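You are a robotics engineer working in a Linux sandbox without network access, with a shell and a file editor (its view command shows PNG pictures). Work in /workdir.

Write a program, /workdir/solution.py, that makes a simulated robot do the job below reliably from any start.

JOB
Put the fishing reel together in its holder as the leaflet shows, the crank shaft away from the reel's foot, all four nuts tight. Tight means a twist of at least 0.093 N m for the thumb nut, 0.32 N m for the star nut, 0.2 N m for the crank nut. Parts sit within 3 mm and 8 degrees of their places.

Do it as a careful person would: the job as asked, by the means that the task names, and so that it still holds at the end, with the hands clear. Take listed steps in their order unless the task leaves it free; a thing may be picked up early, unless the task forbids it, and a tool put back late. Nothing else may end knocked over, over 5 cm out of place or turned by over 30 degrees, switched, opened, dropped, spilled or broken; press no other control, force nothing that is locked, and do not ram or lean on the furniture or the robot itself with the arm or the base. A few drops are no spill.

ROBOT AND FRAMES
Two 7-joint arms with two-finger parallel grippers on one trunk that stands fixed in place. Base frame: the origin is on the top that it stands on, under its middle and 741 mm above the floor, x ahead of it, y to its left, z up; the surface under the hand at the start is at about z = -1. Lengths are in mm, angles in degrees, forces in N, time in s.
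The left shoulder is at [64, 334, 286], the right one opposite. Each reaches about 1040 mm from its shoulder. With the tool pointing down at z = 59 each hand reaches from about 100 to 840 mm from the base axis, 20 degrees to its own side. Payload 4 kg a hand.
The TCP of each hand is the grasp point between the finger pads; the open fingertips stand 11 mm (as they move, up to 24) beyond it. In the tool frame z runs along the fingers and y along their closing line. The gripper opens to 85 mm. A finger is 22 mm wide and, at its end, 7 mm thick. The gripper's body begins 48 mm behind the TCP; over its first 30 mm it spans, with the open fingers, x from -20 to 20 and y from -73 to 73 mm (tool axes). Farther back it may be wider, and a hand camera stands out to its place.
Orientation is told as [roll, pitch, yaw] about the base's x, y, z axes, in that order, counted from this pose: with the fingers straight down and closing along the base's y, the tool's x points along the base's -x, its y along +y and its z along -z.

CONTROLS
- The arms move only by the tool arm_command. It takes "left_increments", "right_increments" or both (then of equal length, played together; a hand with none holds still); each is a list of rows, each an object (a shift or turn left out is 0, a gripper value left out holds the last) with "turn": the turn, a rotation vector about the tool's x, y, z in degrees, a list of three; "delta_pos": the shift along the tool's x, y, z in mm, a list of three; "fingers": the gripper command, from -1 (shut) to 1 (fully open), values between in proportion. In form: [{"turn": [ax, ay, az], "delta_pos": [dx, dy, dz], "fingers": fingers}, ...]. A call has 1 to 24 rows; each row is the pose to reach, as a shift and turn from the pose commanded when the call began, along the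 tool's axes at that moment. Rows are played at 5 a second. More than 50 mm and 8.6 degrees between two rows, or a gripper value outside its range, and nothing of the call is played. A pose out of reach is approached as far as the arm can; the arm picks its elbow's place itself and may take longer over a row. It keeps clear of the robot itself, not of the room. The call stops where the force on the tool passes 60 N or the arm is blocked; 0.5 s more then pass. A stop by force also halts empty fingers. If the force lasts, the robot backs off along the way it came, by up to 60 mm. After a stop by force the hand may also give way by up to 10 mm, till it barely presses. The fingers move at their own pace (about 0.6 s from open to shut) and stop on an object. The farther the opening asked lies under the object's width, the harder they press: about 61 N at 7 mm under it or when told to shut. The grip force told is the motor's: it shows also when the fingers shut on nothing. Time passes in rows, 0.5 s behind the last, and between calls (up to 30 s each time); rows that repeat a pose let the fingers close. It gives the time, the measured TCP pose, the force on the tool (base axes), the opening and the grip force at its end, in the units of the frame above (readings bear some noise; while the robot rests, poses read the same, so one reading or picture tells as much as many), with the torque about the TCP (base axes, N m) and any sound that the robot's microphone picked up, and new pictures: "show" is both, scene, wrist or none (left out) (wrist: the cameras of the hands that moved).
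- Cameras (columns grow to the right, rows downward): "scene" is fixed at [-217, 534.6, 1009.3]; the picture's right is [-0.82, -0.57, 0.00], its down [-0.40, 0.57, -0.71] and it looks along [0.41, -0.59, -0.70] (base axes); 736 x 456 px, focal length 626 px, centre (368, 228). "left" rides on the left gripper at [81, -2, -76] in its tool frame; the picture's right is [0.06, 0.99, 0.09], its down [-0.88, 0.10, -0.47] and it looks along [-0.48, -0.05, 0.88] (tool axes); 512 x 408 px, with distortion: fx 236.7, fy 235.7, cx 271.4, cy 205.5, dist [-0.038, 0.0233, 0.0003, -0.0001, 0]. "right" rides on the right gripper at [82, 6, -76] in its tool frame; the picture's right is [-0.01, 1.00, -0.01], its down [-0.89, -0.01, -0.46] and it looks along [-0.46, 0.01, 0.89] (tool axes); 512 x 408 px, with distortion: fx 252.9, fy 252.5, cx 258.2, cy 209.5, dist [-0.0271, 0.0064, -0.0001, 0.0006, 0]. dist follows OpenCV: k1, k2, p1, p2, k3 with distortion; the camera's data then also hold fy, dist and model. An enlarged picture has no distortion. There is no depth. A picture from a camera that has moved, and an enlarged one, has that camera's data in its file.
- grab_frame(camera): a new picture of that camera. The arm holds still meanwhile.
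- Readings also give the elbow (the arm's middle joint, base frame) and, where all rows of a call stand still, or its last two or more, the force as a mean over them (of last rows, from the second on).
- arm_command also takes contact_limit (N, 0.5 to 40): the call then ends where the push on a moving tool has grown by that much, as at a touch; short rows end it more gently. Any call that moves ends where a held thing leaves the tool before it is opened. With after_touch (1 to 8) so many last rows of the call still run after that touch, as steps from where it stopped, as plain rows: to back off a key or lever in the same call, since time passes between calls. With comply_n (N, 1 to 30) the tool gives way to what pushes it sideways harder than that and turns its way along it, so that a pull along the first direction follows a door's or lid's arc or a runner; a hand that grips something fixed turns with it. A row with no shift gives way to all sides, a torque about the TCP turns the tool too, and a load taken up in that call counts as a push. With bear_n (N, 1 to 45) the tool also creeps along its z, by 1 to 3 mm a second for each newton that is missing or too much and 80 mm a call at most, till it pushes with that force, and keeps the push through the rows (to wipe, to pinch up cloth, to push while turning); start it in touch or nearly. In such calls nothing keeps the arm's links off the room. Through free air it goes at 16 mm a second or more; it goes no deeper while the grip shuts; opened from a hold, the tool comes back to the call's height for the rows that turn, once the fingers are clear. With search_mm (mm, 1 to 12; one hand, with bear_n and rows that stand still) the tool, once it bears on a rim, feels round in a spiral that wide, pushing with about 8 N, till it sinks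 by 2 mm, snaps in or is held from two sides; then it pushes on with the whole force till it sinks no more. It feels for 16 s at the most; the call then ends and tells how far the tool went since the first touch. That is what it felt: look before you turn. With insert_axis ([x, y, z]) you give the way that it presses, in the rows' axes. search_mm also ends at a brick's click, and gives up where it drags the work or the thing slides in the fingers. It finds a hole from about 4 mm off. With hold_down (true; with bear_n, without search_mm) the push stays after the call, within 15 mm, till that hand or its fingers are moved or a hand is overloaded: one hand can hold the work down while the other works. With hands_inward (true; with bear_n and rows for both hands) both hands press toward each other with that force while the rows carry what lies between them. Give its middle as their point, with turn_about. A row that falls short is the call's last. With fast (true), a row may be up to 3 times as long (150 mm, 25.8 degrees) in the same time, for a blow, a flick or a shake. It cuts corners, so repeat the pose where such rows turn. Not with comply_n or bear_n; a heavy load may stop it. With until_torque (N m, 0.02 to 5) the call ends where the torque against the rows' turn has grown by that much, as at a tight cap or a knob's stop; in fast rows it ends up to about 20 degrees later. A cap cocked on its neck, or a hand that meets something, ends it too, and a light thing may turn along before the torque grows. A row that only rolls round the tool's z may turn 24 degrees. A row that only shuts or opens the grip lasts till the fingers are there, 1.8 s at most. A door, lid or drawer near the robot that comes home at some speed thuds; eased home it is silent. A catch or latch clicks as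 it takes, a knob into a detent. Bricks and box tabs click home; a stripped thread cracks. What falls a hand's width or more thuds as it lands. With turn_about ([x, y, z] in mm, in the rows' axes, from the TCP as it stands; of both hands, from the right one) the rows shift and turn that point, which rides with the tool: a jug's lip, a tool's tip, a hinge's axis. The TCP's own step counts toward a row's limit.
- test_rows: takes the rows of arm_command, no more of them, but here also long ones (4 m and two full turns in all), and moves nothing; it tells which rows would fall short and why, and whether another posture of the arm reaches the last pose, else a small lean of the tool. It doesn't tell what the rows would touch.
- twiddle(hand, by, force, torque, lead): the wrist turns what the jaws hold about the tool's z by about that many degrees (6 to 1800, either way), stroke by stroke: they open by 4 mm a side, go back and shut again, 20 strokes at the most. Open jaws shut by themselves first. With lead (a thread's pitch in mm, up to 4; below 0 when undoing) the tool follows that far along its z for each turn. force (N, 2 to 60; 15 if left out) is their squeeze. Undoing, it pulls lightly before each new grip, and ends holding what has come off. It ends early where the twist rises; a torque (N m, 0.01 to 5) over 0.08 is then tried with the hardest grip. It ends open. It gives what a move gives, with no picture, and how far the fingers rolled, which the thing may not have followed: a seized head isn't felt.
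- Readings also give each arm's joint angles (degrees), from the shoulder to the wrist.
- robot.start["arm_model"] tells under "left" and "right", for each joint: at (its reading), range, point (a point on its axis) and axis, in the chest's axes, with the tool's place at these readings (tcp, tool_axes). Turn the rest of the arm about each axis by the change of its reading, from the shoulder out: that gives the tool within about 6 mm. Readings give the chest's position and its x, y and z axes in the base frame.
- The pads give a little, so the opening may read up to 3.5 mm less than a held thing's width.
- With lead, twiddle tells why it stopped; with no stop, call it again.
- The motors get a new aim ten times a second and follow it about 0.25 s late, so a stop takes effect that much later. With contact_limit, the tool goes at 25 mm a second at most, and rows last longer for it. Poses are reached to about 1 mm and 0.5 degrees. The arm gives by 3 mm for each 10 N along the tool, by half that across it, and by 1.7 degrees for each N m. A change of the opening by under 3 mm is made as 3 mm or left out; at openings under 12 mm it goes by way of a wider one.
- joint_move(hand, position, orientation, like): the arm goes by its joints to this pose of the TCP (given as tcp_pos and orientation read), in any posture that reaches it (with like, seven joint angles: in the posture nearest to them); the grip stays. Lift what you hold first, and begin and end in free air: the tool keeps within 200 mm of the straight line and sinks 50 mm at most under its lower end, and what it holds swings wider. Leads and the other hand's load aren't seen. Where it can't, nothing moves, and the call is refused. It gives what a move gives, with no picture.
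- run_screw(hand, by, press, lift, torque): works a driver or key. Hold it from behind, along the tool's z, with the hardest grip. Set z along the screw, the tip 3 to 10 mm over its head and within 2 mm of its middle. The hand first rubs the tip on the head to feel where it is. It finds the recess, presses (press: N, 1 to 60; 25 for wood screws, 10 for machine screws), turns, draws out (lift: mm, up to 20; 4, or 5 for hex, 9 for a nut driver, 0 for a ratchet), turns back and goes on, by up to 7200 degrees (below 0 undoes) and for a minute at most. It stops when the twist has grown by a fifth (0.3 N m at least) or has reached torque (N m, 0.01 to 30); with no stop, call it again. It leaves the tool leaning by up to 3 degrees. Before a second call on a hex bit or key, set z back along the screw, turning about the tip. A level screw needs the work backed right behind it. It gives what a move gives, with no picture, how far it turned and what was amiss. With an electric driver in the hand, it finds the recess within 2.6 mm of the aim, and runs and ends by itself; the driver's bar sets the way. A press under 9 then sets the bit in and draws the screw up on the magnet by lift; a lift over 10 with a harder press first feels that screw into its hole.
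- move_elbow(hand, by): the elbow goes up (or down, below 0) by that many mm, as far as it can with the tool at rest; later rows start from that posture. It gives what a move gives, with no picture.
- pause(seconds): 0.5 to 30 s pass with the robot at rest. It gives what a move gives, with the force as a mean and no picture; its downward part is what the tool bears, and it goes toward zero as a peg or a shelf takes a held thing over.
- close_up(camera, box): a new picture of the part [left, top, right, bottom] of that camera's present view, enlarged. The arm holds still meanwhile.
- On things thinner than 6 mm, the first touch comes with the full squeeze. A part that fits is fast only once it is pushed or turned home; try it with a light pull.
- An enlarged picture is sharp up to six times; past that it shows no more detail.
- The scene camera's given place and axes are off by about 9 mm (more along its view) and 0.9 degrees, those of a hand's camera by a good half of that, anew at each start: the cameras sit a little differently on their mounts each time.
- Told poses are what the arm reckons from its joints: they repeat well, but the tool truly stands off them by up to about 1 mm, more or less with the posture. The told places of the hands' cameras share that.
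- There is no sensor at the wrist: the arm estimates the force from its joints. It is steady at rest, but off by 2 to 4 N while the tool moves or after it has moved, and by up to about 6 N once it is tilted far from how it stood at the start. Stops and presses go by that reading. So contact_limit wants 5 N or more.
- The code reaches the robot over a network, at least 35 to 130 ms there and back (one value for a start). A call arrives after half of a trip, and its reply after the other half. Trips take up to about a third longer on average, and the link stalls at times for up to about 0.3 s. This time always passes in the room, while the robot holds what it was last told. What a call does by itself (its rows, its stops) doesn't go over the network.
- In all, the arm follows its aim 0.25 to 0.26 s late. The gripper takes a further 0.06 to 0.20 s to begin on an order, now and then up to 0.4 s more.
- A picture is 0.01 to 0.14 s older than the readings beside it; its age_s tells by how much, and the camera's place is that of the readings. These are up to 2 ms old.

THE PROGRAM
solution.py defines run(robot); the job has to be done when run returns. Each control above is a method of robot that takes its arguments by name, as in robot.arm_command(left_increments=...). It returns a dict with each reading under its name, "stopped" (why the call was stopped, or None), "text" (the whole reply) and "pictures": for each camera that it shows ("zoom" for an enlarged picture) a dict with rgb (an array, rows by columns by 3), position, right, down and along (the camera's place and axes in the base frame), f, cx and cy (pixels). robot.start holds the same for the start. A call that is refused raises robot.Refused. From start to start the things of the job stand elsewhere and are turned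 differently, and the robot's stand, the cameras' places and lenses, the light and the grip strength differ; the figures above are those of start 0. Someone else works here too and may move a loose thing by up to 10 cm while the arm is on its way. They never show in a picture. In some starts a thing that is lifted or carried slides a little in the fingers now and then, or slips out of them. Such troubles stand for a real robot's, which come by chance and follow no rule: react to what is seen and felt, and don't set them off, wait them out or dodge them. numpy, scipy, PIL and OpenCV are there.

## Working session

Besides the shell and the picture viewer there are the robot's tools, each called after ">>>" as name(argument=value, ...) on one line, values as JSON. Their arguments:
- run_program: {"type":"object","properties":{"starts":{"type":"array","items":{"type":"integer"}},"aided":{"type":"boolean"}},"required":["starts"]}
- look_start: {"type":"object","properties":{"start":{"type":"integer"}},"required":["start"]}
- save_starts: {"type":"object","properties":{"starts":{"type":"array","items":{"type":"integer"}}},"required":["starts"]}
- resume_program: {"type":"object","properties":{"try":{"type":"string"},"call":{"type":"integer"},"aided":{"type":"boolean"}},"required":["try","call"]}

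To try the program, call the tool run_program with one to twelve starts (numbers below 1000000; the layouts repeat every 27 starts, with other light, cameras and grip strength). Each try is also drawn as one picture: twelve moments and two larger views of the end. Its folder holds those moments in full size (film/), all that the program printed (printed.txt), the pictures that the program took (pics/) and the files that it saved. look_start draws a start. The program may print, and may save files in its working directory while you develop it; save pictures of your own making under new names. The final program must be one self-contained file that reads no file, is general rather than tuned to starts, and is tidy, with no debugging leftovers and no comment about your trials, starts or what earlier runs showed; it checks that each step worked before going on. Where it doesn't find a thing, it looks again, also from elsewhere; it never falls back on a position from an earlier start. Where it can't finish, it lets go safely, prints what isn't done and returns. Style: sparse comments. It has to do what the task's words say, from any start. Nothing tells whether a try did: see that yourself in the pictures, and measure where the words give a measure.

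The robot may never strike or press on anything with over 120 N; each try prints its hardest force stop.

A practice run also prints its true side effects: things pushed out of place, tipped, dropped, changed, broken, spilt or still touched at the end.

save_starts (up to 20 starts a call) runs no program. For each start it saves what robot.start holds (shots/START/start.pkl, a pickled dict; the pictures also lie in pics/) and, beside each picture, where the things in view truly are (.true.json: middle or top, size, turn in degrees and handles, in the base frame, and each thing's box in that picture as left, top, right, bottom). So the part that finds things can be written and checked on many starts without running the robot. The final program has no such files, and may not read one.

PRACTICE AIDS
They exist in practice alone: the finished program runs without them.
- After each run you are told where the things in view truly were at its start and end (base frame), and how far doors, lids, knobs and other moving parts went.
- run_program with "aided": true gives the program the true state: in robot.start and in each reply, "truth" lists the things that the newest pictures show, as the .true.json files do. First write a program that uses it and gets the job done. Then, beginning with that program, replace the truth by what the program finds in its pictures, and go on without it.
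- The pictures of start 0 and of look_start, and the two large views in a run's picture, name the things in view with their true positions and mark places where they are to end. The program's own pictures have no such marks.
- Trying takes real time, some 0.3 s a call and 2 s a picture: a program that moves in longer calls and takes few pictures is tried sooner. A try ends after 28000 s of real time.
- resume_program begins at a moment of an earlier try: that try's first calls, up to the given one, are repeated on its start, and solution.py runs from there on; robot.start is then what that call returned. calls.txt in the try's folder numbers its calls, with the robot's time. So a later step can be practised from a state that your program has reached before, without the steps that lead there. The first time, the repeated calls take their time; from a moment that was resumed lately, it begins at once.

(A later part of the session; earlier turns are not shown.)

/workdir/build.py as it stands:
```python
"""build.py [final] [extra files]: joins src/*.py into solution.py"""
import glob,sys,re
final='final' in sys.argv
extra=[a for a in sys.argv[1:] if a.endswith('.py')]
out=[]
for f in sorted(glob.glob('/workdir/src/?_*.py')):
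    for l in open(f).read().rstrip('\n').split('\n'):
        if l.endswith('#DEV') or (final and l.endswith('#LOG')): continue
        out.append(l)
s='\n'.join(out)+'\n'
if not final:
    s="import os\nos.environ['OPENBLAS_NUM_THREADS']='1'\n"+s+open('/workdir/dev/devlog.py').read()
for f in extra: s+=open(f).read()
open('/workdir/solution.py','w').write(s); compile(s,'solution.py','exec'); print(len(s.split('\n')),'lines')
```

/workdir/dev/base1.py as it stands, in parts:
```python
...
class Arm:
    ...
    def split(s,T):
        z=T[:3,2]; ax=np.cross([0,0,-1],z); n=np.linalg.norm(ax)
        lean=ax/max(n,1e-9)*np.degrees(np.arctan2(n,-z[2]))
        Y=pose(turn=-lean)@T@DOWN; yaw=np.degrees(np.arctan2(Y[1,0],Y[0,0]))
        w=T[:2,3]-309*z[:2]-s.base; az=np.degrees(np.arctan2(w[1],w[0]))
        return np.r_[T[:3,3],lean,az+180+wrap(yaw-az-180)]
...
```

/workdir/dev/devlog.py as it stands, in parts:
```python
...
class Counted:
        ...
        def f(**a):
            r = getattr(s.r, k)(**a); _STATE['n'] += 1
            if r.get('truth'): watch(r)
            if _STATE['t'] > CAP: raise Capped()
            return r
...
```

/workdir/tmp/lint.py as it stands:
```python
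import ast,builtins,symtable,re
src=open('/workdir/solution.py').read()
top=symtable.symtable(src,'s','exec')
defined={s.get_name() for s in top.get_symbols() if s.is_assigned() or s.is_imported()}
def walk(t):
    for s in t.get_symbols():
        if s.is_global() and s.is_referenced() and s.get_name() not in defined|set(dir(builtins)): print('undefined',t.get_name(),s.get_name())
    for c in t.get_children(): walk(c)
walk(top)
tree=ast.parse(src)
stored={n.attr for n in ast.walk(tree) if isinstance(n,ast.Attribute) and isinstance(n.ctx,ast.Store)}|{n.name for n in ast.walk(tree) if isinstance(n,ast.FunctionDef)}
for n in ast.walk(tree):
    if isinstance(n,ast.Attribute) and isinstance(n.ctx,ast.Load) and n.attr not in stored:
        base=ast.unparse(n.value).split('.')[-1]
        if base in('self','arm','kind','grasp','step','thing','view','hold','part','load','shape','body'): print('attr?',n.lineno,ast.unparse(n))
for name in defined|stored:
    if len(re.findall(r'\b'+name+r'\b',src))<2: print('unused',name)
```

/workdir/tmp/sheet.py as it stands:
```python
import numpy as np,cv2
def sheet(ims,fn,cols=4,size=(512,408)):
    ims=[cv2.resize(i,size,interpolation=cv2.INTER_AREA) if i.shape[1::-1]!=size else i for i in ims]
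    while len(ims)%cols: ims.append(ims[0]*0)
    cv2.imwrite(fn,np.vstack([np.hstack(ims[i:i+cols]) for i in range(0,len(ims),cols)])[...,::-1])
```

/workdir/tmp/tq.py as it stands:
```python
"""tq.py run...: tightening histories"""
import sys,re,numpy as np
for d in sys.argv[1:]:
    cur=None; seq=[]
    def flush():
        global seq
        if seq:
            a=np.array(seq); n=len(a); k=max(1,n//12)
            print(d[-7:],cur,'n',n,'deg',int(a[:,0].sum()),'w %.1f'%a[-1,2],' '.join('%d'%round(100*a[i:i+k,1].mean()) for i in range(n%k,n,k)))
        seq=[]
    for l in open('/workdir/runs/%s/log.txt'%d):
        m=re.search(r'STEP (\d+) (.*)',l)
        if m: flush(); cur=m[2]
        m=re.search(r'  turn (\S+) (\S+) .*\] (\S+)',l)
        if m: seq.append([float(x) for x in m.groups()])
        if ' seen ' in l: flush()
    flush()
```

```bash
cd /workdir; grep -v -E "hop | turn | stroke " runs/053_start222/log.txt | head -70 | cut -c1-230
```

```text
[2 2053]   stand left [-80.   500.   365.57   0.     0.    -0.   -50.  ] 166 ['thumb nut']
[15 2070]       TRUE spacer pillar [ 312. -211.   52.] yaw 127.0 tilt 0 was []
[15 2070]       TRUE line spool [ 351. -213.   55.] yaw -95.0 tilt 0 was []
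[15 2070]       TRUE drag collar [ 327. -212.   96.] yaw -137.0 tilt 0 was []
[15 2070]       TRUE thumb nut [ 352. -174.  103.] yaw -72.0 tilt 0 was []
[17 2070]       TRUE spacer pillar [ 349. -252.   52.] yaw -66.0 tilt 0 was [[312.0, -211.0, 52.0]]
[24 2070]     suspect thumb nut 90 0.37534136 0.55 [ 51.48 -24.93   4.5 ]
[39 2094]    poses [0.07 0.14 1.  ] [89.89  0.46  3.67]
[39 2094]   studied thumb nut 89.94 0.55 -> 89.89 0.46 [ 51.69 -24.67   4.19] | true [-0.7 -0.3  0.8] yaw -0 tilt 90
[39 2094] STEP 13 thumb nut
[39 2094]  plan right thumb nut [ 51.69 -24.67   4.19] slant 89.89 spin 270.02 tilt 26.56 later 90 open 21.0 cost 50.59 relay
[54 2122]   hover 0 [ 0.  0.  0.  0. -0.  0.]
[56 2126]   gap 0.04
[56 2126]   over 0.52 [-0.67 -0.67  0.31  0.09  0.06 -0.05] z 8.92 | true [-0.   0.3  0.5] yaw -0 tilt 90
[61 2131]   gripped 14.1 0.59 [ 0.15 -0.8   0.    0.35  0.13  1.88] bias [ 0.28  0.02 -0.43  0.02  3.84 -0.15] at [12.13 -0.55 27.24]
[62 2132]     > right hand out of reach, approached as far as the arm can: row 3 (row 3: the arm would meet the robot's body; short by 4.0 mm and 0.0 degrees)
[62 2132]   TROUBLE the thumb nut did not come up
[68 2140]       TRUE thumb nut [192. -10.  63.] yaw 31.0 tilt 96 was []
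[69 2146]       TRUE thumb nut [282. -38.  71.] yaw 116.0 tilt 78 was [[192.0, -10.0, 63.0]]
[70 2154]       TRUE thumb nut [235.  42.  95.] yaw 126.0 tilt 92 was [[192.0, -10.0, 63.0], [282.0, -38.0, 71.0]]
[71 2156]       TRUE thumb nut [234.  37.  73.] yaw 124.0 tilt 92 was [[282.0, -38.0, 71.0], [235.0, 42.0, 95.0]]
[72 2157]       TRUE thumb nut [231.  28.  29.] yaw 121.0 tilt 89 was [[235.0, 42.0, 95.0], [234.0, 37.0, 73.0]]
[74 2159]   in hand 14.1 0.45 [-0.43  0.   -0.3   0.79 -5.96 -1.23] | true [ 0.4  0.2 -0.7] yaw -0 tilt 89
[74 2159]   SLID thumb nut 0.45 0.59 [-0.43  0.   -0.3   0.79 -5.96 -1.23]
[75 2159]       TRUE thumb nut [231.  27.   9.] yaw 119.0 tilt 89 was [[234.0, 37.0, 73.0], [231.0, 28.0, 29.0]]
[76 2164]     > stopped in row 10 (right hand): TOUCH
[76 2164]   set down [-0.49  1.56 -0.12 -0.08  0.06 -0.11] [224.59  24.55   4.47] 90
[77 2164]       TRUE thumb nut [231.  26.   5.] yaw 120.0 tilt 90 was [[231.0, 28.0, 29.0], [231.0, 27.0, 9.0]]
[78 2168]   stand left [-40.   220.   365.57  -0.     0.     0.    50.  ] 160 ['thumb nut']
[94 2197]       TRUE spacer pillar [ 352. -175.   52.] yaw 141.0 tilt 0 was [[312.0, -211.0, 52.0], [349.0, -252.0, 52.0]]
[100 2197]     suspect thumb nut 90 0.37143964 0.42 [231.4   25.87   4.6 ]
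[103 2197]   stand left [-40.   360.   365.57  -0.     0.     0.    50.  ] 160 ['thumb nut']
[114 2202]     suspect thumb nut 90 0.38502097 0.39 [231.64  26.25   4.84]
[116 2202]   stand left [-60.   360.   365.57  -0.     0.     0.    50.  ] 159 ['thumb nut']
[127 2209]     suspect thumb nut 90 0.41529253 0.3 [231.91  24.42   4.39]
[141 2228]    poses [0.04 0.15 1.02] [89.97  0.39  2.98]
[141 2228]   studied thumb nut 90.02 0.42 -> 89.97 0.39 [231.47  26.32   4.63] | true [-0.5 -0.3  0.4] yaw 0 tilt 90
[141 2228] STEP 13 thumb nut
[141 2228]  plan right thumb nut [231.47  26.32   4.63] slant 90.03 spin -89.95 tilt 57.03 later 0 open 32 cost 10.61 relay
[159 2264]   hover 0.51 [-1.06 -0.37  0.04 -0.    0.   -0.11]
[161 2268]   gap 0.94
[161 2268]   over 0.54 [-0.6  -0.07  0.04  0.24 -0.41  0.35] z 9.13 | true [1.2 0.1 0.2] yaw 0 tilt 90
[166 2273]   gripped 18.1 0.62 [-0.22 -0.19 -0.   -0.01  0.46 -0.29] bias [-0.03 -0.    0.07  0.    0.21  0.05] at [-1.2  -0.33 23.74]
[168 2275]   in hand 18.1 0.6 [-0.03 -0.01  0.03  0.01 -0.13  0.1 ] | true [1.9 0.5 0. ] yaw -0 tilt 90
[170 2276]       TRUE thumb nut [194.  43.  48.] yaw -45.0 tilt 158 was [[231.0, 27.0, 9.0], [231.0, 26.0, 5.0]]
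[174 2288]   in hand 18.1 0.62 [ 0.23 -0.02 -0.5   0.04 -1.32  0.53] | true [ 0.7 -0.1  1.1] yaw -0 tilt 179
[174 2288]   SLID thumb nut 0.62 0.62 [ 0.23 -0.02 -0.5   0.04 -1.32  0.53]
[176 2293]     > stopped in row 11 (right hand): TOUCH
[176 2293]   set down [-0.22 -0.61  0.28  0.08 -0.01 -0.24] [190.65  48.05  -4.43] 0
[178 2296]  plan right thumb nut [191.26  47.83   2.57] slant 0.0 spin 165 tilt 0 later 0 open 32 cost 0.68 
[185 2308]   hover 0.46 [-0.51  0.06 -0.75 -0.17 -0.19 -0.  ]
[187 2311]   gap -0.22
[187 2311]   over 0.56 [-0.3   0.38  0.72  0.16 -0.07  0.15] z -0.03 | true [ 1.6 -0.3  0.5] yaw 0 tilt 180
[190 2314]       TRUE thumb nut [192.  49.   3.] yaw -36.0 tilt 180 was [[231.0, 26.0, 5.0], [194.0, 43.0, 48.0]]
[192 2317]   gripped 17.8 0.53 [-0.23 -0.2  -0.    0.75 -0.11 -0.02] bias [-0.03 -0.    0.03  0.04 -0.04  0.  ] at [-0.21 -0.47 19.8 ]
[194 2318]   in hand 17.8 0.52 [-0.04  0.    0.06  0.02  0.02  0.  ] | true [0.8 0.3 0.7] yaw -0 tilt 180
[196 2320]       TRUE thumb nut [298. -57.  44.] yaw 55.0 tilt 180 was [[282.0, -38.0, 71.0], [231.0, 28.0, 29.0]]
[196 2320]       TRUE leaflet [ 692. -257.  128.] yaw -93.0 tilt 0 was []
[197 2325]       TRUE thumb nut [298. -57. 129.] yaw 55.0 tilt 180 was [[282.0, -38.0, 71.0], [298.0, -57.0, 44.0]]
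[199 2328]       TRUE thumb nut [ 349. -203.  156.] yaw 30.0 tilt 180 was [[352.0, -174.0, 103.0]]
[200 2330]       TRUE thumb nut [ 349. -251.  155.] yaw 22.0 tilt 179 was [[352.0, -174.0, 103.0], [349.0, -203.0, 156.0]]
[202 2332]   in hand 17.8 0.48 [ 0.11  0.05 -0.09 -0.03  0.07  0.  ] | true [-0.2  0.6  0. ] yaw 0 tilt 179
[203 2332]   reel [ 0.11 -0.18  0.09 -0.01 -0.03  1.18] 0.66 | true [ 0.3 -1.8  0.9] yaw -2 tilt 0
[204 2332]       TRUE thumb nut [ 350. -251.  123.] yaw 23.0 tilt 179 was [[349.0, -203.0, 156.0], [349.0, -251.0, 155.0]]
[205 2335]   in hand 17.8 0.44 [-0.06  0.06  0.12  0.01 -0.04  0.  ] | true [-0.3  0.1  0.8] yaw 0 tilt 179
[206 2335]   reel [-0.18 -0.08  0.02 -0.   -0.03  0.08] 0.66 | true [ 0.5 -1.8  0.9] yaw -2 tilt 0
[207 2336]   aimed [-0.56 -0.38 99.29 -0.07  0.2   0.25]
[208 2339]     > stopped in row 14 (right hand): TOUCH
[209 2339]   in hand 17.8 0.52 [ 0.19  0.07 -0.13  0.06  0.34  0.  ] | true [ 0.4  0.6 -0. ] yaw 0 tilt 180
[209 2339]   down 1.09 sag 0 [-0.42  1.71 89.09  0.17 -0.07  0.15] [-0.9 -3.   2.4]
```

```bash
cd /workdir; python3 build.py; python3 tmp/lint.py | grep -v "undefined top"; cp -r src old/src_054
```

```text
2373 lines
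unused __getattr__
```

>>> run_program(starts=[228,229,230,231,232,233,234,235,236,237])

```text
start 228: the program ran to its end; ended at 1663 s after 1165 calls; force stops 0; side effects: none; picture: runs/054_start228/film.png
truly, at the start (base frame, mm): spacer pillar middle [466.0, 293.0, 11.0], turned -175.0 degrees; spacer pillar middle [408.0, 95.0, 11.0], turned 161.0 degrees; spacer pillar middle [514.0, 546.0, 11.0], turned 24.0 degrees; line spool middle [337.0, 427.0, 26.0], turned -56.0 degrees; bridge plate middle [200.0, 521.0, 23.0], turned -113.0 degrees; small gear middle [298.0, -59.0, -3.0], turned -39.0 degrees; large gear middle [515.0, 238.0, -5.0], turned 21.0 degrees; drag collar middle [520.0, 422.0, 0.0], turned -80.0 degrees; gear cover middle [191.0, -105.0, 4.0], turned 161.0 degrees; double crank middle [372.0, -153.0, 6.0], turned -176.0 degrees; thumb nut middle [474.0, 113.0, -2.0], turned 0.0 degrees; thumb nut middle [154.0, 384.0, -2.0], turned 101.0 degrees; star nut middle [221.0, 237.0, -3.0], turned -34.0 degrees; crank nut middle [205.0, 174.0, -1.0], turned 2.0 degrees; reel frame middle [378.0, 225.0, 55.0], turned -94.0 degrees; spool block middle [457.0, 440.0, 4.0], turned -94.0 degrees
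truly, at the end (base frame, mm): spacer pillar middle [334.0, 231.0, 47.0], turned 134.0 degrees; spacer pillar middle [377.0, 265.0, 47.0], turned 157.0 degrees; spacer pillar middle [368.0, 188.0, 47.0], turned -72.0 degrees; line spool middle [372.0, 227.0, 50.0], turned -167.0 degrees; bridge plate middle [373.0, 226.0, 99.0], turned -96.0 degrees; large gear middle [349.0, 228.0, 77.0], turned 27.0 degrees; drag collar middle [349.0, 228.0, 91.0], turned -86.0 degrees; gear cover middle [372.0, 226.0, 86.0], turned -96.0 degrees; double crank middle [349.0, 229.0, 128.0], turned 86.0 degrees; thumb nut middle [377.0, 265.0, 98.0], turned 106.0 degrees; thumb nut middle [368.0, 188.0, 98.0], turned -25.0 degrees; star nut middle [349.0, 228.0, 107.0], turned 16.0 degrees; crank nut middle [349.0, 228.0, 129.0], turned 82.0 degrees

start 229: the program ran to its end; ended at 1741 s after 1233 calls; force stops 0; side effects: none; picture: runs/054_start229/film.png
truly, at the start (base frame, mm): spacer pillar middle [470.0, 285.0, 14.0], turned 53.0 degrees; spacer pillar middle [414.0, 278.0, 14.0], turned -83.0 degrees; spacer pillar middle [392.0, -127.0, 30.0], turned -40.0 degrees; line spool middle [492.0, -162.0, 29.0], turned 160.0 degrees; bridge plate middle [326.0, 236.0, 26.0], turned 6.0 degrees; small gear middle [514.0, 258.0, 0.0], turned 167.0 degrees; large gear middle [223.0, -72.0, -1.0], turned 29.0 degrees; gear cover middle [193.0, -147.0, 8.0], turned -69.0 degrees; double crank middle [375.0, -412.0, 10.0], turned 103.0 degrees; thumb nut middle [361.0, -181.0, 1.0], turned 17.0 degrees; thumb nut middle [263.0, 125.0, 1.0], turned -35.0 degrees; star nut middle [377.0, -266.0, 0.0], turned 93.0 degrees; leaflet middle [678.0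, -25.0, 127.0], turned -90.0 degrees; fishing line carton middle [690.0, -515.0, 34.0], turned -68.0 degrees; spool block middle [475.0, 173.0, 7.0], turned -48.0 degrees; reel frame middle [365.0, -58.0, 58.0], turned -89.0 degrees
truly, at the end (base frame, mm): spacer pillar middle [360.0, -96.0, 50.0], turned -53.0 degrees; spacer pillar middle [321.0, -56.0, 50.0], turned -144.0 degrees; spacer pillar middle [361.0, -18.0, 50.0], turned -11.0 degrees; line spool middle [360.0, -57.0, 53.0], turned -128.0 degrees; bridge plate middle [361.0, -57.0, 102.0], turned -91.0 degrees; small gear middle [360.0, -57.0, 82.0], turned -86.0 degrees; drag collar middle [337.0, -57.0, 94.0], turned 101.0 degrees; gear cover middle [360.0, -57.0, 89.0], turned -91.0 degrees; double crank middle [337.0, -57.0, 131.0], turned -93.0 degrees; thumb nut middle [359.0, -96.0, 101.0], turned 60.0 degrees; thumb nut middle [361.0, -18.0, 101.0], turned 42.0 degrees; star nut middle [337.0, -56.0, 110.0], turned -160.0 degrees; crank nut middle [337.0, -57.0, 132.0], turned -45.0 degrees
Trying anew: the left arm was held up on its way.
Trying anew: the left arm was held up on its way.

start 230: the program ran to its end; ended at 1826 s after 1216 calls; force stops 0; side effects: none; picture: runs/054_start230/film.png
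truly, at the start (base frame, mm): spacer pillar middle [336.0, 101.0, 11.0], turned -62.0 degrees; spacer pillar middle [503.0, 127.0, 11.0], turned -81.0 degrees; spacer pillar middle [461.0, 249.0, 11.0], turned -65.0 degrees; line spool middle [167.0, 244.0, 26.0], turned -114.0 degrees; bridge plate middle [377.0, 333.0, 23.0], turned 59.0 degrees; small gear middle [357.0, 121.0, -3.0], turned 49.0 degrees; large gear middle [425.0, 19.0, -5.0], turned 2.0 degrees; drag collar middle [-80.0, -84.0, 0.0], turned -131.0 degrees; gear cover middle [78.0, -125.0, 4.0], turned -143.0 degrees; double crank middle [359.0, -58.0, 6.0], turned 145.0 degrees; thumb nut middle [388.0, 39.0, -2.0], turned -139.0 degrees; thumb nut middle [74.0, 76.0, -2.0], turned 49.0 degrees; star nut middle [113.0, 178.0, -3.0], turned 29.0 degrees; crank nut middle [115.0, -246.0, -1.0], turned 73.0 degrees; leaflet middle [462.0, -216.0, 123.0], turned -133.0 degrees; reel frame middle [256.0, 47.0, 55.0], turned -135.0 degrees
truly, at the end (base frame, mm): spacer pillar middle [227.0, 81.0, 47.0], turned -81.0 degrees; spacer pillar middle [283.0, 79.0, 47.0], turned -54.0 degrees; spacer pillar middle [225.0, 26.0, 46.0], turned -54.0 degrees; line spool middle [254.0, 52.0, 50.0], turned -74.0 degrees; bridge plate middle [254.0, 52.0, 98.0], turned -137.0 degrees; small gear middle [254.0, 52.0, 78.0], turned -76.0 degrees; large gear middle [239.0, 70.0, 77.0], turned 159.0 degrees; drag collar middle [238.0, 70.0, 91.0], turned -120.0 degrees; gear cover middle [254.0, 52.0, 86.0], turned -138.0 degrees; double crank middle [237.0, 70.0, 128.0], turned -135.0 degrees; thumb nut middle [283.0, 78.0, 98.0], turned -77.0 degrees; thumb nut middle [225.0, 26.0, 97.0], turned 17.0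 degrees; star nut middle [238.0, 70.0, 106.0], turned 137.0 degrees; crank nut middle [238.0, 70.0, 129.0], turned 17.0 degrees; fishing line carton middle [138.0, -519.0, 31.0], turned -120.0 degrees
Trying anew: the drag collar has moved.

start 231: the program ran to its end; ended at 2099 s after 1428 calls; force stops 0; side effects: none; picture: runs/054_start231/film.png
truly, at the start (base frame, mm): spacer pillar middle [460.0, -320.0, 32.0], turned 12.0 degrees; spacer pillar middle [159.0, -152.0, 18.0], turned -91.0 degrees; spacer pillar middle [192.0, -269.0, 18.0], turned -129.0 degrees; line spool middle [497.0, -60.0, 33.0], turned 23.0 degrees; bridge plate middle [267.0, -7.0, 30.0], turned -111.0 degrees; small gear middle [248.0, -463.0, 4.0], turned -43.0 degrees; large gear middle [85.0, -20.0, 2.0], turned 142.0 degrees; drag collar middle [312.0, -202.0, 7.0], turned 45.0 degrees; double crank middle [375.0, -683.0, 13.0], turned 108.0 degrees; thumb nut middle [458.0, -319.0, 5.0], turned 138.0 degrees; thumb nut middle [470.0, -230.0, 5.0], turned 82.0 degrees; star nut middle [208.0, -220.0, 4.0], turned -73.0 degrees; crank nut middle [441.0, -251.0, 6.0], turned 13.0 degrees; reel frame middle [302.0, -332.0, 62.0], turned -91.0 degrees; leaflet middle [613.0, -333.0, 130.0], turned -94.0 degrees; spool block middle [383.0, -97.0, 11.0], turned -90.0 degrees
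truly, at the end (base frame, mm): spacer pillar middle [294.0, -369.0, 53.0], turned -26.0 degrees; spacer pillar middle [299.0, -291.0, 54.0], turned -95.0 degrees; spacer pillar middle [257.0, -327.0, 54.0], turned 124.0 degrees; line spool middle [297.0, -330.0, 57.0], turned 6.0 degrees; bridge plate middle [297.0, -331.0, 105.0], turned -93.0 degrees; drag collar middle [272.0, -329.0, 98.0], turned 177.0 degrees; gear cover middle [296.0, -330.0, 93.0], turned -93.0 degrees; double crank middle [273.0, -330.0, 135.0], turned -92.0 degrees; thumb nut middle [299.0, -291.0, 104.0], turned -158.0 degrees; thumb nut middle [294.0, -369.0, 104.0], turned 49.0 degrees; star nut middle [273.0, -330.0, 113.0], turned -59.0 degrees; crank nut middle [273.0, -330.0, 136.0], turned 90.0 degrees
Trying anew: the spool did not come up.
Trying anew: the star nut has moved.

start 232: the program ran to its end; ended at 1903 s after 1358 calls; force stops 0; side effects: none; picture: runs/054_start232/film.png
truly, at the start (base frame, mm): spacer pillar middle [431.0, -34.0, 11.0], turned 148.0 degrees; spacer pillar middle [465.0, -197.0, 11.0], turned -141.0 degrees; spacer pillar middle [256.0, -447.0, 11.0], turned -77.0 degrees; line spool middle [366.0, -48.0, 30.0], turned -89.0 degrees; bridge plate middle [221.0, -19.0, 23.0], turned -114.0 degrees; small gear middle [180.0, -368.0, -3.0], turned -58.0 degrees; large gear middle [489.0, -213.0, -5.0], turned -139.0 degrees; drag collar middle [173.0, -209.0, 0.0], turned 62.0 degrees; gear cover middle [466.0, -321.0, 4.0], turned -65.0 degrees; double crank middle [459.0, -542.0, 6.0], turned -88.0 degrees; thumb nut middle [244.0, -420.0, -2.0], turned 44.0 degrees; thumb nut middle [328.0, -184.0, -2.0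], turned -81.0 degrees; star nut middle [145.0, -534.0, -3.0], turned 75.0 degrees; crank nut middle [334.0, -488.0, -1.0], turned 152.0 degrees; leaflet middle [644.0, -204.0, 123.0], turned -83.0 degrees; spool block middle [367.0, -83.0, 4.0], turned -89.0 degrees
truly, at the end (base frame, mm): spacer pillar middle [316.0, -273.0, 47.0], turned 76.0 degrees; spacer pillar middle [321.0, -350.0, 47.0], turned -119.0 degrees; spacer pillar middle [279.0, -313.0, 47.0], turned -58.0 degrees; line spool middle [319.0, -312.0, 50.0], turned 139.0 degrees; bridge plate middle [319.0, -312.0, 99.0], turned -87.0 degrees; large gear middle [295.0, -313.0, 77.0], turned 173.0 degrees; drag collar middle [295.0, -313.0, 91.0], turned 125.0 degrees; gear cover middle [319.0, -312.0, 86.0], turned -86.0 degrees; double crank middle [296.0, -313.0, 128.0], turned 93.0 degrees; thumb nut middle [321.0, -350.0, 97.0], turned 64.0 degrees; star nut middle [295.0, -313.0, 106.0], turned 83.0 degrees; crank nut middle [295.0, -313.0, 129.0], turned 176.0 degrees
Trying anew: the star nut has moved.

start 233: the program ran to its end; ended at 1532 s after 1073 calls; force stops 0; side effects: none; picture: runs/054_start233/film.png
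truly, at the start (base frame, mm): spacer pillar middle [441.0, 244.0, 20.0], turned -157.0 degrees; spacer pillar middle [467.0, -84.0, 20.0], turned 126.0 degrees; spacer pillar middle [499.0, -74.0, 20.0], turned 92.0 degrees; line spool middle [157.0, -102.0, 35.0], turned 151.0 degrees; bridge plate middle [132.0, 186.0, 32.0], turned 173.0 degrees; small gear middle [459.0, -402.0, 6.0], turned 128.0 degrees; large gear middle [405.0, -249.0, 4.0], turned 113.0 degrees; drag collar middle [448.0, -325.0, 9.0], turned 11.0 degrees; gear cover middle [268.0, -346.0, 13.0], turned 142.0 degrees; double crank middle [236.0, -224.0, 15.0], turned -136.0 degrees; thumb nut middle [190.0, 64.0, 7.0], turned -11.0 degrees; thumb nut middle [164.0, -202.0, 7.0], turned -53.0 degrees; star nut middle [458.0, 4.0, 6.0], turned -76.0 degrees; crank nut middle [530.0, 186.0, 8.0], turned -155.0 degrees; spool block middle [468.0, 147.0, 13.0], turned -73.0 degrees; reel frame middle [357.0, -64.0, 64.0], turned -92.0 degrees
truly, at the end (base frame, mm): spacer pillar middle [312.0, -59.0, 55.0], turned -172.0 degrees; spacer pillar middle [349.0, -101.0, 55.0], turned 62.0 degrees; spacer pillar middle [355.0, -24.0, 55.0], turned 29.0 degrees; large gear middle [329.0, -61.0, 86.0], turned 159.0 degrees; drag collar middle [329.0, -61.0, 100.0], turned 11.0 degrees; gear cover middle [352.0, -62.0, 95.0], turned -94.0 degrees; double crank middle [328.0, -61.0, 137.0], turned -93.0 degrees; thumb nut middle [349.0, -101.0, 106.0], turned -30.0 degrees; thumb nut middle [355.0, -23.0, 106.0], turned 53.0 degrees; star nut middle [328.0, -61.0, 115.0], turned 3.0 degrees; crank nut middle [328.0, -61.0, 138.0], turned -124.0 degrees

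start 234: the program ran to its end; ended at 2327 s after 1548 calls; force stops 0; side effects: none; picture: runs/054_start234/film.png
truly, at the start (base frame, mm): spacer pillar middle [504.0, 355.0, 16.0], turned -79.0 degrees; spacer pillar middle [554.0, 298.0, 16.0], turned 75.0 degrees; spacer pillar middle [293.0, 548.0, 16.0], turned -121.0 degrees; line spool middle [368.0, 434.0, 31.0], turned 7.0 degrees; bridge plate middle [404.0, 567.0, 28.0], turned -90.0 degrees; small gear middle [233.0, 193.0, 2.0], turned 6.0 degrees; large gear middle [153.0, -119.0, 1.0], turned 35.0 degrees; drag collar middle [445.0, 59.0, 6.0], turned 20.0 degrees; gear cover middle [185.0, 42.0, 10.0], turned 134.0 degrees; double crank middle [464.0, -75.0, 12.0], turned 20.0 degrees; thumb nut middle [296.0, 346.0, 3.0], turned 2.0 degrees; thumb nut middle [492.0, 315.0, 3.0], turned 107.0 degrees; star nut middle [532.0, 41.0, 2.0], turned 24.0 degrees; crank nut middle [178.0, 346.0, 5.0], turned -43.0 degrees; spool block middle [457.0, 423.0, 9.0], turned -95.0 degrees; reel frame middle [372.0, 210.0, 60.0], turned -95.0 degrees
truly, at the end (base frame, mm): spacer pillar middle [328.0, 217.0, 52.0], turned -86.0 degrees; spacer pillar middle [372.0, 251.0, 52.0], turned 54.0 degrees; spacer pillar middle [361.0, 174.0, 52.0], turned 172.0 degrees; line spool middle [367.0, 212.0, 55.0], turned -122.0 degrees; bridge plate middle [367.0, 212.0, 104.0], turned -98.0 degrees; drag collar middle [343.0, 216.0, 96.0], turned 41.0 degrees; gear cover middle [367.0, 212.0, 91.0], turned -98.0 degrees; double crank middle [344.0, 215.0, 133.0], turned 82.0 degrees; thumb nut middle [361.0, 173.0, 103.0], turned 139.0 degrees; thumb nut middle [372.0, 251.0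, 103.0], turned -143.0 degrees; star nut middle [343.0, 215.0, 112.0], turned 127.0 degrees; crank nut middle [343.0, 215.0, 134.0], turned -102.0 degrees
Trying anew: the pillar did not come up.
Trying anew: the left arm was held up on its way.
Trying anew: the right arm was held up on its way.
Trying anew: the small gear has moved.
Trying anew: the right arm was held up on its way.

start 235: the program ran to its end; ended at 1741 s after 1234 calls; force stops 0; side effects: none; picture: runs/054_start235/film.png
truly, at the start (base frame, mm): spacer pillar middle [330.0, 345.0, 18.0], turned 24.0 degrees; spacer pillar middle [434.0, 50.0, 18.0], turned 172.0 degrees; spacer pillar middle [361.0, -75.0, 18.0], turned 67.0 degrees; line spool middle [523.0, 83.0, 33.0], turned -48.0 degrees; bridge plate middle [500.0, 367.0, 30.0], turned 159.0 degrees; small gear middle [407.0, 186.0, 4.0], turned 20.0 degrees; large gear middle [292.0, -238.0, 3.0], turned -36.0 degrees; drag collar middle [180.0, -141.0, 8.0], turned 94.0 degrees; gear cover middle [62.0, 189.0, 12.0], turned 120.0 degrees; double crank middle [211.0, -26.0, 14.0], turned 28.0 degrees; thumb nut middle [433.0, -12.0, 5.0], turned -23.0 degrees; thumb nut middle [348.0, 385.0, 5.0], turned 36.0 degrees; star nut middle [265.0, 261.0, 4.0], turned -151.0 degrees; crank nut middle [188.0, 76.0, 7.0], turned 75.0 degrees; leaflet middle [596.0, -95.0, 131.0], turned -137.0 degrees; reel frame middle [324.0, 99.0, 62.0], turned -137.0 degrees
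truly, at the end (base frame, mm): spacer pillar middle [296.0, 133.0, 54.0], turned -161.0 degrees; spacer pillar middle [292.0, 78.0, 54.0], turned 168.0 degrees; line spool middle [322.0, 104.0, 57.0], turned 23.0 degrees; bridge plate middle [322.0, 104.0, 106.0], turned -139.0 degrees; small gear middle [321.0, 104.0, 86.0], turned -44.0 degrees; drag collar middle [306.0, 122.0, 99.0], turned 116.0 degrees; gear cover middle [322.0, 104.0, 94.0], turned -139.0 degrees; double crank middle [307.0, 121.0, 136.0], turned 40.0 degrees; thumb nut middle [351.0, 129.0, 105.0], turned 62.0 degrees; thumb nut middle [292.0, 78.0, 105.0], turned -84.0 degrees; star nut middle [306.0, 122.0, 114.0], turned -100.0 degrees; crank nut middle [306.0, 122.0, 137.0], turned 148.0 degrees; fishing line carton middle [206.0, -456.0, 78.0], turned -141.0 degrees
Trying anew: the right arm was held up on its way.
Trying anew: the thumb nut has moved.

start 236: the program ran to its end; ended at 1641 s after 1075 calls; force stops 0; side effects: none; picture: runs/054_start236/film.png
truly, at the start (base frame, mm): spacer pillar middle [373.0, 301.0, 15.0], turned 143.0 degrees; spacer pillar middle [374.0, -18.0, 15.0], turned 103.0 degrees; spacer pillar middle [441.0, 174.0, 15.0], turned -96.0 degrees; line spool middle [657.0, 93.0, 30.0], turned -1.0 degrees; bridge plate middle [332.0, 395.0, 27.0], turned 48.0 degrees; small gear middle [485.0, 166.0, 1.0], turned -151.0 degrees; large gear middle [266.0, 191.0, -1.0], turned 50.0 degrees; drag collar middle [74.0, 154.0, 4.0], turned -109.0 degrees; gear cover middle [190.0, 44.0, 8.0], turned -143.0 degrees; double crank middle [265.0, -88.0, 10.0], turned 165.0 degrees; thumb nut middle [407.0, -86.0, 2.0],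 turned 83.0 degrees; thumb nut middle [523.0, 71.0, 2.0], turned 162.0 degrees; star nut middle [526.0, 16.0, 1.0], turned -77.0 degrees; crank nut middle [317.0, -142.0, 3.0], turned -117.0 degrees; reel frame middle [379.0, 100.0, 59.0], turned -139.0 degrees; leaflet middle [563.0, -182.0, 127.0], turned -138.0 degrees
truly, at the end (base frame, mm): spacer pillar middle [408.0, 130.0, 51.0], turned 137.0 degrees; spacer pillar middle [347.0, 81.0, 51.0], turned 142.0 degrees; spacer pillar middle [353.0, 136.0, 51.0], turned -72.0 degrees; line spool middle [377.0, 105.0, 54.0], turned 51.0 degrees; bridge plate middle [377.0, 106.0, 103.0], turned -142.0 degrees; small gear middle [377.0, 105.0, 83.0], turned 133.0 degrees; large gear middle [362.0, 124.0, 81.0], turned 81.0 degrees; drag collar middle [362.0, 124.0, 95.0], turned -36.0 degrees; gear cover middle [377.0, 105.0, 90.0], turned -141.0 degrees; double crank middle [362.0, 124.0, 132.0], turned -145.0 degrees; thumb nut middle [407.0, 130.0, 102.0], turned -176.0 degrees; thumb nut middle [347.0, 81.0, 101.0], turned -137.0 degrees; star nut middle [362.0, 124.0, 110.0], turned -9.0 degrees; crank nut middle [362.0, 124.0, 133.0], turned -10.0 degrees; fishing line carton middle [247.0, -459.0, 75.0], turned -142.0 degrees

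start 237: the program ran to its end; ended at 1751 s after 1146 calls; force stops 0; side effects: none; picture: runs/054_start237/film.png
truly, at the start (base frame, mm): spacer pillar middle [543.0, 92.0, 20.0], turned 44.0 degrees; spacer pillar middle [498.0, 106.0, 20.0], turned 89.0 degrees; spacer pillar middle [485.0, 422.0, 34.0], turned 76.0 degrees; line spool middle [363.0, 393.0, 35.0], turned 148.0 degrees; bridge plate middle [163.0, 136.0, 32.0], turned 124.0 degrees; small gear middle [572.0, 160.0, 6.0], turned -59.0 degrees; large gear middle [308.0, -42.0, 4.0], turned 83.0 degrees; drag collar middle [443.0, -135.0, 9.0], turned 100.0 degrees; gear cover middle [251.0, -175.0, 13.0], turned 60.0 degrees; double crank middle [429.0, -41.0, 15.0], turned 102.0 degrees; thumb nut middle [309.0, 480.0, 7.0], turned 40.0 degrees; thumb nut middle [91.0, 112.0, 7.0], turned -90.0 degrees; star nut middle [361.0, -1.0, 6.0], turned 45.0 degrees; crank nut middle [394.0, 283.0, 8.0], turned -43.0 degrees; spool block middle [510.0, 404.0, 13.0], turned -82.0 degrees; float carton middle [689.0, 581.0, 50.0], turned -59.0 degrees
truly, at the end (base frame, mm): spacer pillar middle [314.0, 135.0, 56.0], turned 28.0 degrees; spacer pillar middle [363.0, 108.0, 56.0], turned 73.0 degrees; spacer pillar middle [341.0, 184.0, 56.0], turned 33.0 degrees; line spool middle [352.0, 146.0, 59.0], turned 59.0 degrees; bridge plate middle [352.0, 146.0, 108.0], turned -74.0 degrees; small gear middle [352.0, 146.0, 88.0], turned 143.0 degrees; drag collar middle [329.0, 140.0, 100.0], turned 39.0 degrees; gear cover middle [352.0, 146.0, 95.0], turned -74.0 degrees; double crank middle [329.0, 139.0, 137.0], turned 108.0 degrees; thumb nut middle [363.0,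 108.0, 106.0], turned -52.0 degrees; thumb nut middle [341.0, 183.0, 107.0], turned -60.0 degrees; star nut middle [329.0, 140.0, 116.0], turned 145.0 degrees; crank nut middle [329.0, 140.0, 138.0], turned 37.0 degrees
Trying anew: the small gear has moved.
```

```bash
cd /workdir/tmp; for s in 228 229 230 231 232 233 234 235 236 237; do echo "== $s"; grep -E "RETRY|UNSEEN|TAP|tight route|missed|TROUBLE|END" ../runs/054_start$s/log.txt | cut -c1-130; done; python3 tq.py 054_start232 054_start233 | cut -c1-200
```

```text
== 228
[1165 1663] END 91.46 rss 318
== 229
[466 559]   TROUBLE the left arm was held up on its way
[1086 1519]   TROUBLE the left arm was held up on its way
[1233 1741] END 63.46 rss 284
== 230
[411 526]   TAP 21.45
[515 702]   TROUBLE the drag collar has moved
[1216 1826] END 73.89 rss 261
== 231
[486 574]   TROUBLE the spool did not come up
[599 738]   TAP 22.32
[602 746]   TAP 2.62
[785 1025]   RETRY 16.2
[795 1037]   RETRY 16.36
[805 1049]   RETRY 16.49
[815 1061]   RETRY 15.95
[1128 1584]   TROUBLE the star nut has moved
[1428 2099] END 99.04 rss 290
== 232
[974 1353]   TROUBLE the star nut has moved
[1227 1714]   RETRY 2.9
[1236 1720]   RETRY 2.87
[1245 1726]   RETRY 3.2
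[1358 1903] END 90.33 rss 269
== 233
[391 455]   TAP 21.72
[583 719]   TAP 2.77
[1073 1532] END 45.03 rss 237
== 234
[216 270]   TROUBLE the pillar did not come up
[374 470]   TROUBLE the left arm was held up on its way
[466 595]   TAP 21.29
[502 661]   TROUBLE the right arm was held up on its way
[627 837]   TROUBLE the small gear has moved
[839 1122]   TAP 1.37
[1084 1519]   TROUBLE the right arm was held up on its way
[1548 2326] END 103.59 rss 294
== 235
[238 260]   RETRY 74.84
[247 267]   RETRY 75.01
[256 273]   RETRY 76.07
[429 492]   TAP 21.46
[589 715]   TROUBLE the right arm was held up on its way
[671 822]   TAP 16.85
[674 840]   TAP 16.05
[690 874]   TROUBLE the thumb nut has moved
[1234 1741] END 70.69 rss 277
== 236
[569 755]   TAP 1.77
[1075 1641] END 48.52 rss 263
== 237
[417 531]   TROUBLE the small gear has moved
[620 830]   TAP 2.17
[1146 1750] END 59.63 rss 246
tart232 thumb nut n 15 deg 185 w 17.6 2 -4 -6 4 -2 -3 -11 -6 -2 11 -8 5 37 38 30
tart232 thumb nut n 31 deg 303 w 17.6 -3 12 8 2 -8 15 16 9 20 26 25 32 25 21 18
tart232 star nut n 20 deg 199 w 41.6 -23 12 -1 14 30 -10 14 -7 -10 17 17 33 45 81 78 77 80 73 78 91
tart232 crank nut n 40 deg 286 w 20.0 -1 -5 -8 33 32 47 33 40 45 36 37 30 23
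tart233 thumb nut n 17 deg 196 w 17.3 -1 4 6 1 -7 7 -5 14 -1 0 0 14 22 22 36 34 35
tart233 thumb nut n 27 deg 281 w 17.6 -1 2 6 3 6 3 18 4 16 32 32 34 36
tart233 star nut n 18 deg 206 w 41.8 -14 -5 6 15 1 6 -4 3 5 -1 7 18 29 64 64 85 88 80
tart233 crank nut n 17 deg 181 w 19.4 17 14 12 1 -6 -4 3 0 -9 7 8 42 39 43 51 52 63
```

View /workdir/runs/054_start232/film.png

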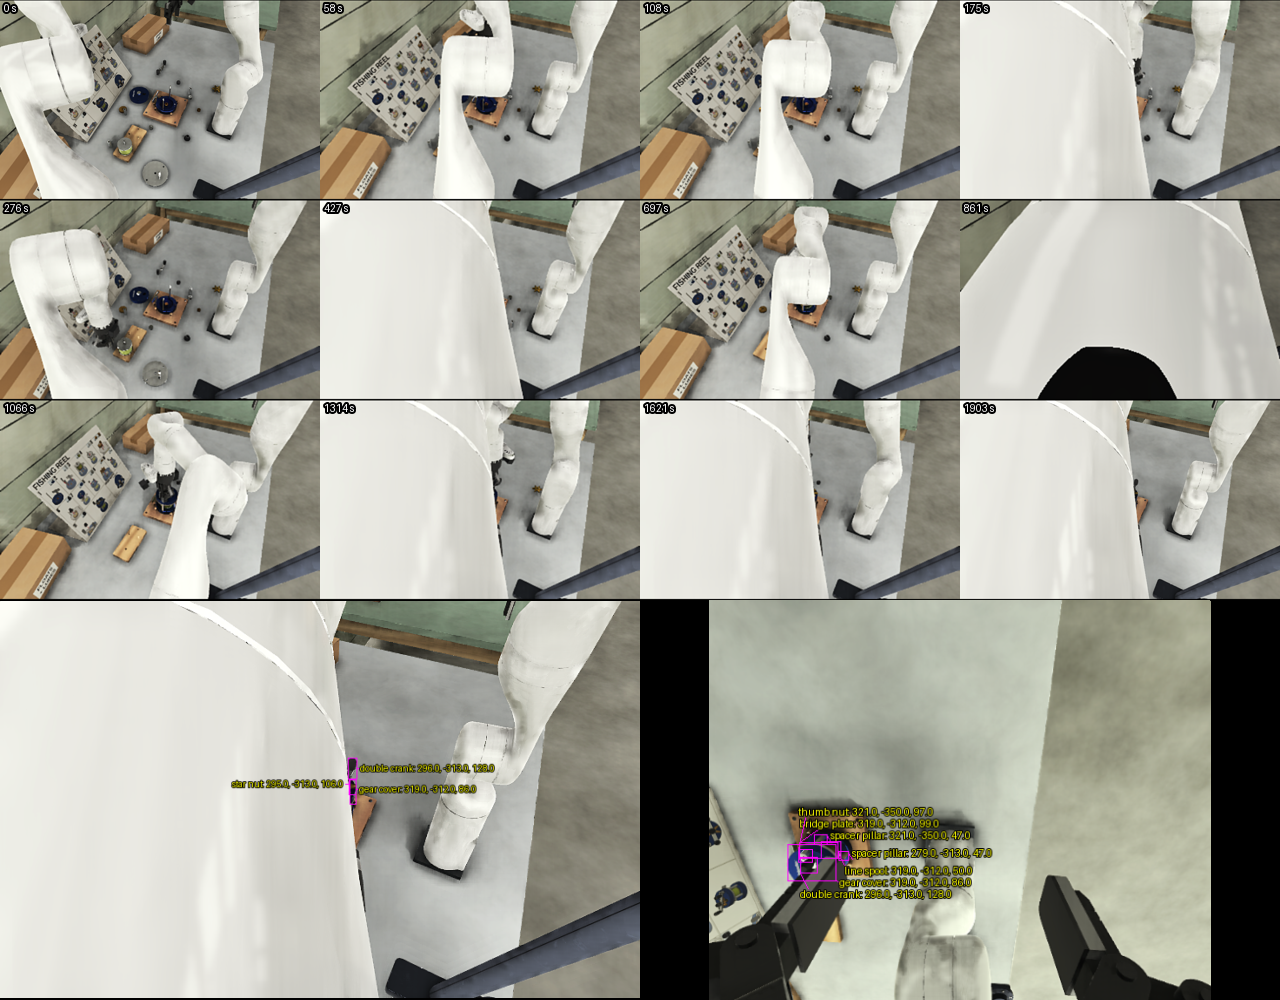

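```bash
cd /workdir/tmp; python3 -c "
from sheet import sheet
import glob,cv2
fs=sorted(glob.glob('../runs/054_start232/pics/*zoom.png'),key=lambda f:int(f.split('/')[-1].split('_')[0]))
sheet([cv2.imread(f)[:,:,::-1] for f in sorted(glob.glob('../runs/054_start232/snaps/*seenthumb*'))+fs[-2:-1]],'s.png',3,(500,400))"; cd ..; f(){ awk -v a=$2 -v b=$3 '{n=substr($1,2)+0} n>=a&&n<=b' runs/054_start$1/log.txt | grep -v -E "hop |TOUCH" | cut -c1-170; }; f 235 212 270; echo; f 231 765 835 | grep -v -E "in hand|reel"; echo; f 232 1205 1260 | grep -v -E "in hand|reel"
```

```text
[215 238]   hover 0.65 [ 1.08 -1.45  0.66 -0.26 -0.12  0.  ]
[217 241]   gap 1.49
[217 241]   over 0.72 [-0.12  0.19 -0.37 -0.25 -0.09 -0.04] z 0.48 
[222 247]   gripped 12.0 0.66 [-0.87 -0.4  -0.09  0.08  0.12 -0.02] bias [ 0.38  0.02 -0.49 -0.   -0.22  0.  ] at [-1.11 -0.25 14.38]
[224 248]   in hand 12.0 0.71 [ 0.1   0.01 -0.13 -0.01 -0.07  0.  ] 
[231 255]   in hand 12.0 0.68 [-0.01  0.02 -0.    0.07 -0.06  0.  ] 
[232 255]   reel [ 0.97 -0.73 -0.14 -0.   -0.01  0.02] 0.64 
[234 257]   in hand 12.0 0.66 [-0.02  0.01  0.01  0.07 -0.05  0.  ] 
[235 257]   reel [-0.09 -0.22  0.03 -0.01  0.   -0.07] 0.64 
[236 258]   aimed [-0.2  -0.52 99.04 -0.18  0.05 -0.06]
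[238 260]   in hand 12.0 0.67 [-0.04  0.01  0.04  0.1  -0.04  0.  ] 
[238 260]   down 74.84 sag 0 [-0.12  0.4  94.84 -0.09  0.1  -0.06] [-0.8  0.5  0. ]
[238 260]   RETRY 74.84
[240 262]   in hand 12.0 0.65 [ 0.    0.02 -0.02  0.11 -0.07  0.  ] 
[241 262]   reel [ 0.11  0.24  0.05 -0.01  0.   -0.  ] 0.63 
[243 263]   in hand 12.0 0.65 [-0.    0.02 -0.02  0.11 -0.07  0.  ] 
[244 263]   reel [ 0.08 -0.38 -0.01 -0.01  0.   -0.01] 0.65 
[245 264]   aimed [-0.17  0.09 98.81 -0.07  0.09 -0.05]
[247 267]   in hand 12.0 0.67 [-0.    0.02 -0.    0.11 -0.05  0.  ] 
[247 267]   down 75.01 sag 0 [-0.34  0.19 95.01 -0.07  0.09 -0.05] [-0.9 -1.  -1.3]
[247 267]   RETRY 75.01
[249 268]   in hand 12.0 0.65 [ 0.04  0.02 -0.06  0.13 -0.07  0.  ] 
[250 268]   reel [ 0.03  0.03  0.02 -0.   -0.   -0.2 ] 0.64 
[252 270]   in hand 12.0 0.66 [-0.    0.02 -0.01  0.13 -0.08  0.  ] 
[253 270]   reel [ 0.19  0.14  0.12 -0.    0.    0.02] 0.63 
[254 271]   aimed [ 1.07 -0.53 98.28  0.04 -0.09  0.03]
[256 273]   in hand 12.0 0.67 [-0.01  0.02 -0.    0.13 -0.05  0.  ] 
[256 273]   down 76.07 sag 0 [ 1.23 -1.28 96.07  0.04 -0.09  0.03] [-0.6 -1.5  0.4]
[256 273]   RETRY 76.07
[258 274]   in hand 12.0 0.66 [ 0.01  0.02 -0.02  0.14 -0.08  0.  ] 
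[259 274]   reel [-0.12  0.07 -0.04 -0.    0.    0.  ] 0.64 
[261 276]   in hand 12.0 0.67 [-0.01  0.02 -0.01  0.15 -0.1   0.  ] 
[262 276]   reel [ 0.02 -0.19 -0.03 -0.   -0.   -0.05] 0.63 
[263 277]   aimed [-1.37  0.45 99.25  0.04 -0.09  0.07]
[267 287]   in hand 12.0 0.65 [-0.26  0.02  0.34  0.18 -0.03  0.  ] 
[267 287]   down 0.35 sag 0 [-0.5   0.55 20.35  0.09 -0.18  0.07] [-0.8  0.   0.4]

[768 998]   gripped 14.9 0.49 [-0.52 -0.16 -0.07 -0.09  0.06 -0.13] bias [ 0.13  0.01 -0.17 -0.02 -0.11 -0.03] at [ 0.28 -0.02 19.55]
[782 1020]   aimed [  0.55   0.06 126.86   0.05  -0.01   0.02]
[785 1025]   down 16.2 sag 0.16 [ 0.24  0.42 91.16  0.05 -0.01  0.02] [-0.9  2.6  1.5]
[785 1025]   RETRY 16.2
[792 1031]   aimed [ -0.03   0.1  127.42   0.03   0.01   0.01]
[795 1037]   down 16.36 sag 0.16 [ 0.14  0.09 91.32  0.03  0.01  0.01] [-0.3  0.8  0.3]
[795 1037]   RETRY 16.36
[802 1043]   aimed [ -1.09  -0.73 127.44   0.01   0.02  -0.08]
[805 1049]   down 16.49 sag 0.16 [ 0.21 -0.72 91.45 -0.41  0.03 -0.13] [-1.   0.2  1.7]
[805 1049]   RETRY 16.49
[812 1055]   aimed [ -0.07   0.4  127.82   0.07  -0.04   0.36]
[815 1061]   down 15.95 sag 0.16 [ 0.21  0.67 90.92  0.07 -0.04 -0.14] [0.5 0.2 0.1]
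[815 1061]   RETRY 15.95
[822 1067]   aimed [  0.92  -0.32 126.86   0.12  -0.07   0.01]
[826 1075]   down 0.02 sag 0.16 [ 0.43 -0.22 74.99 -0.31  0.22  0.02] [0.2 2.1 7.9]
[831 1082]   seen 0.51 [-0.05  0.11  0.18 -0.07  0.12  0.  ] 
[831 1082] STEP 8 gear cover
[831 1082]  plan right gear cover [ 156.68 -628.57    9.85] slant 0.1 spin 270 tilt 0 later 0 open 34 cost 2.12 

[1209 1692]   gripped 19.1 0.4 [-0.24 -0.26 -0.02  0.21 -0.52 -0.09] bias [-0.01  0.01  0.    0.03 -0.28 -0.  ] at [-0.09 -0.06 19.39]
[1225 1712]   aimed [ -0.18   0.12 127.81   0.09   0.01  -0.08]
[1227 1714]   down 2.9 sag 0.42 [  0.41  -0.12 124.81   0.12   0.11  -0.08] [0.8 1.  2.1]
[1227 1714]   RETRY 2.9
[1234 1718]   aimed [ -0.38  -0.01 128.09   0.05   0.09   0.34]
[1236 1720]   down 2.87 sag 0.42 [ -0.16  -0.25 124.79   0.06   0.08  -0.16] [-0.1  1.4  1.3]
[1236 1720]   RETRY 2.87
[1243 1724]   aimed [  0.67  -0.28 127.92  -0.02  -0.04  -0.15]
[1245 1726]   down 3.2 sag 0.42 [  0.92  -0.44 125.12   0.     0.06  -0.15] [-0.5  1.2  1.7]
[1245 1726]   RETRY 3.2
[1252 1730]   aimed [ -0.44   0.66 126.94  -0.05   0.05  -0.04]
[1254 1732]   down 0.51 sag 0.42 [ -1.48   1.57 122.43  -0.41  -0.16  -0.04] [-1.4  0.6 -0.1]
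[1256 1740]    started 232.48 0.04 [-3.3 -0.4  4. ] [  1.48 -24.95 121.73]
```

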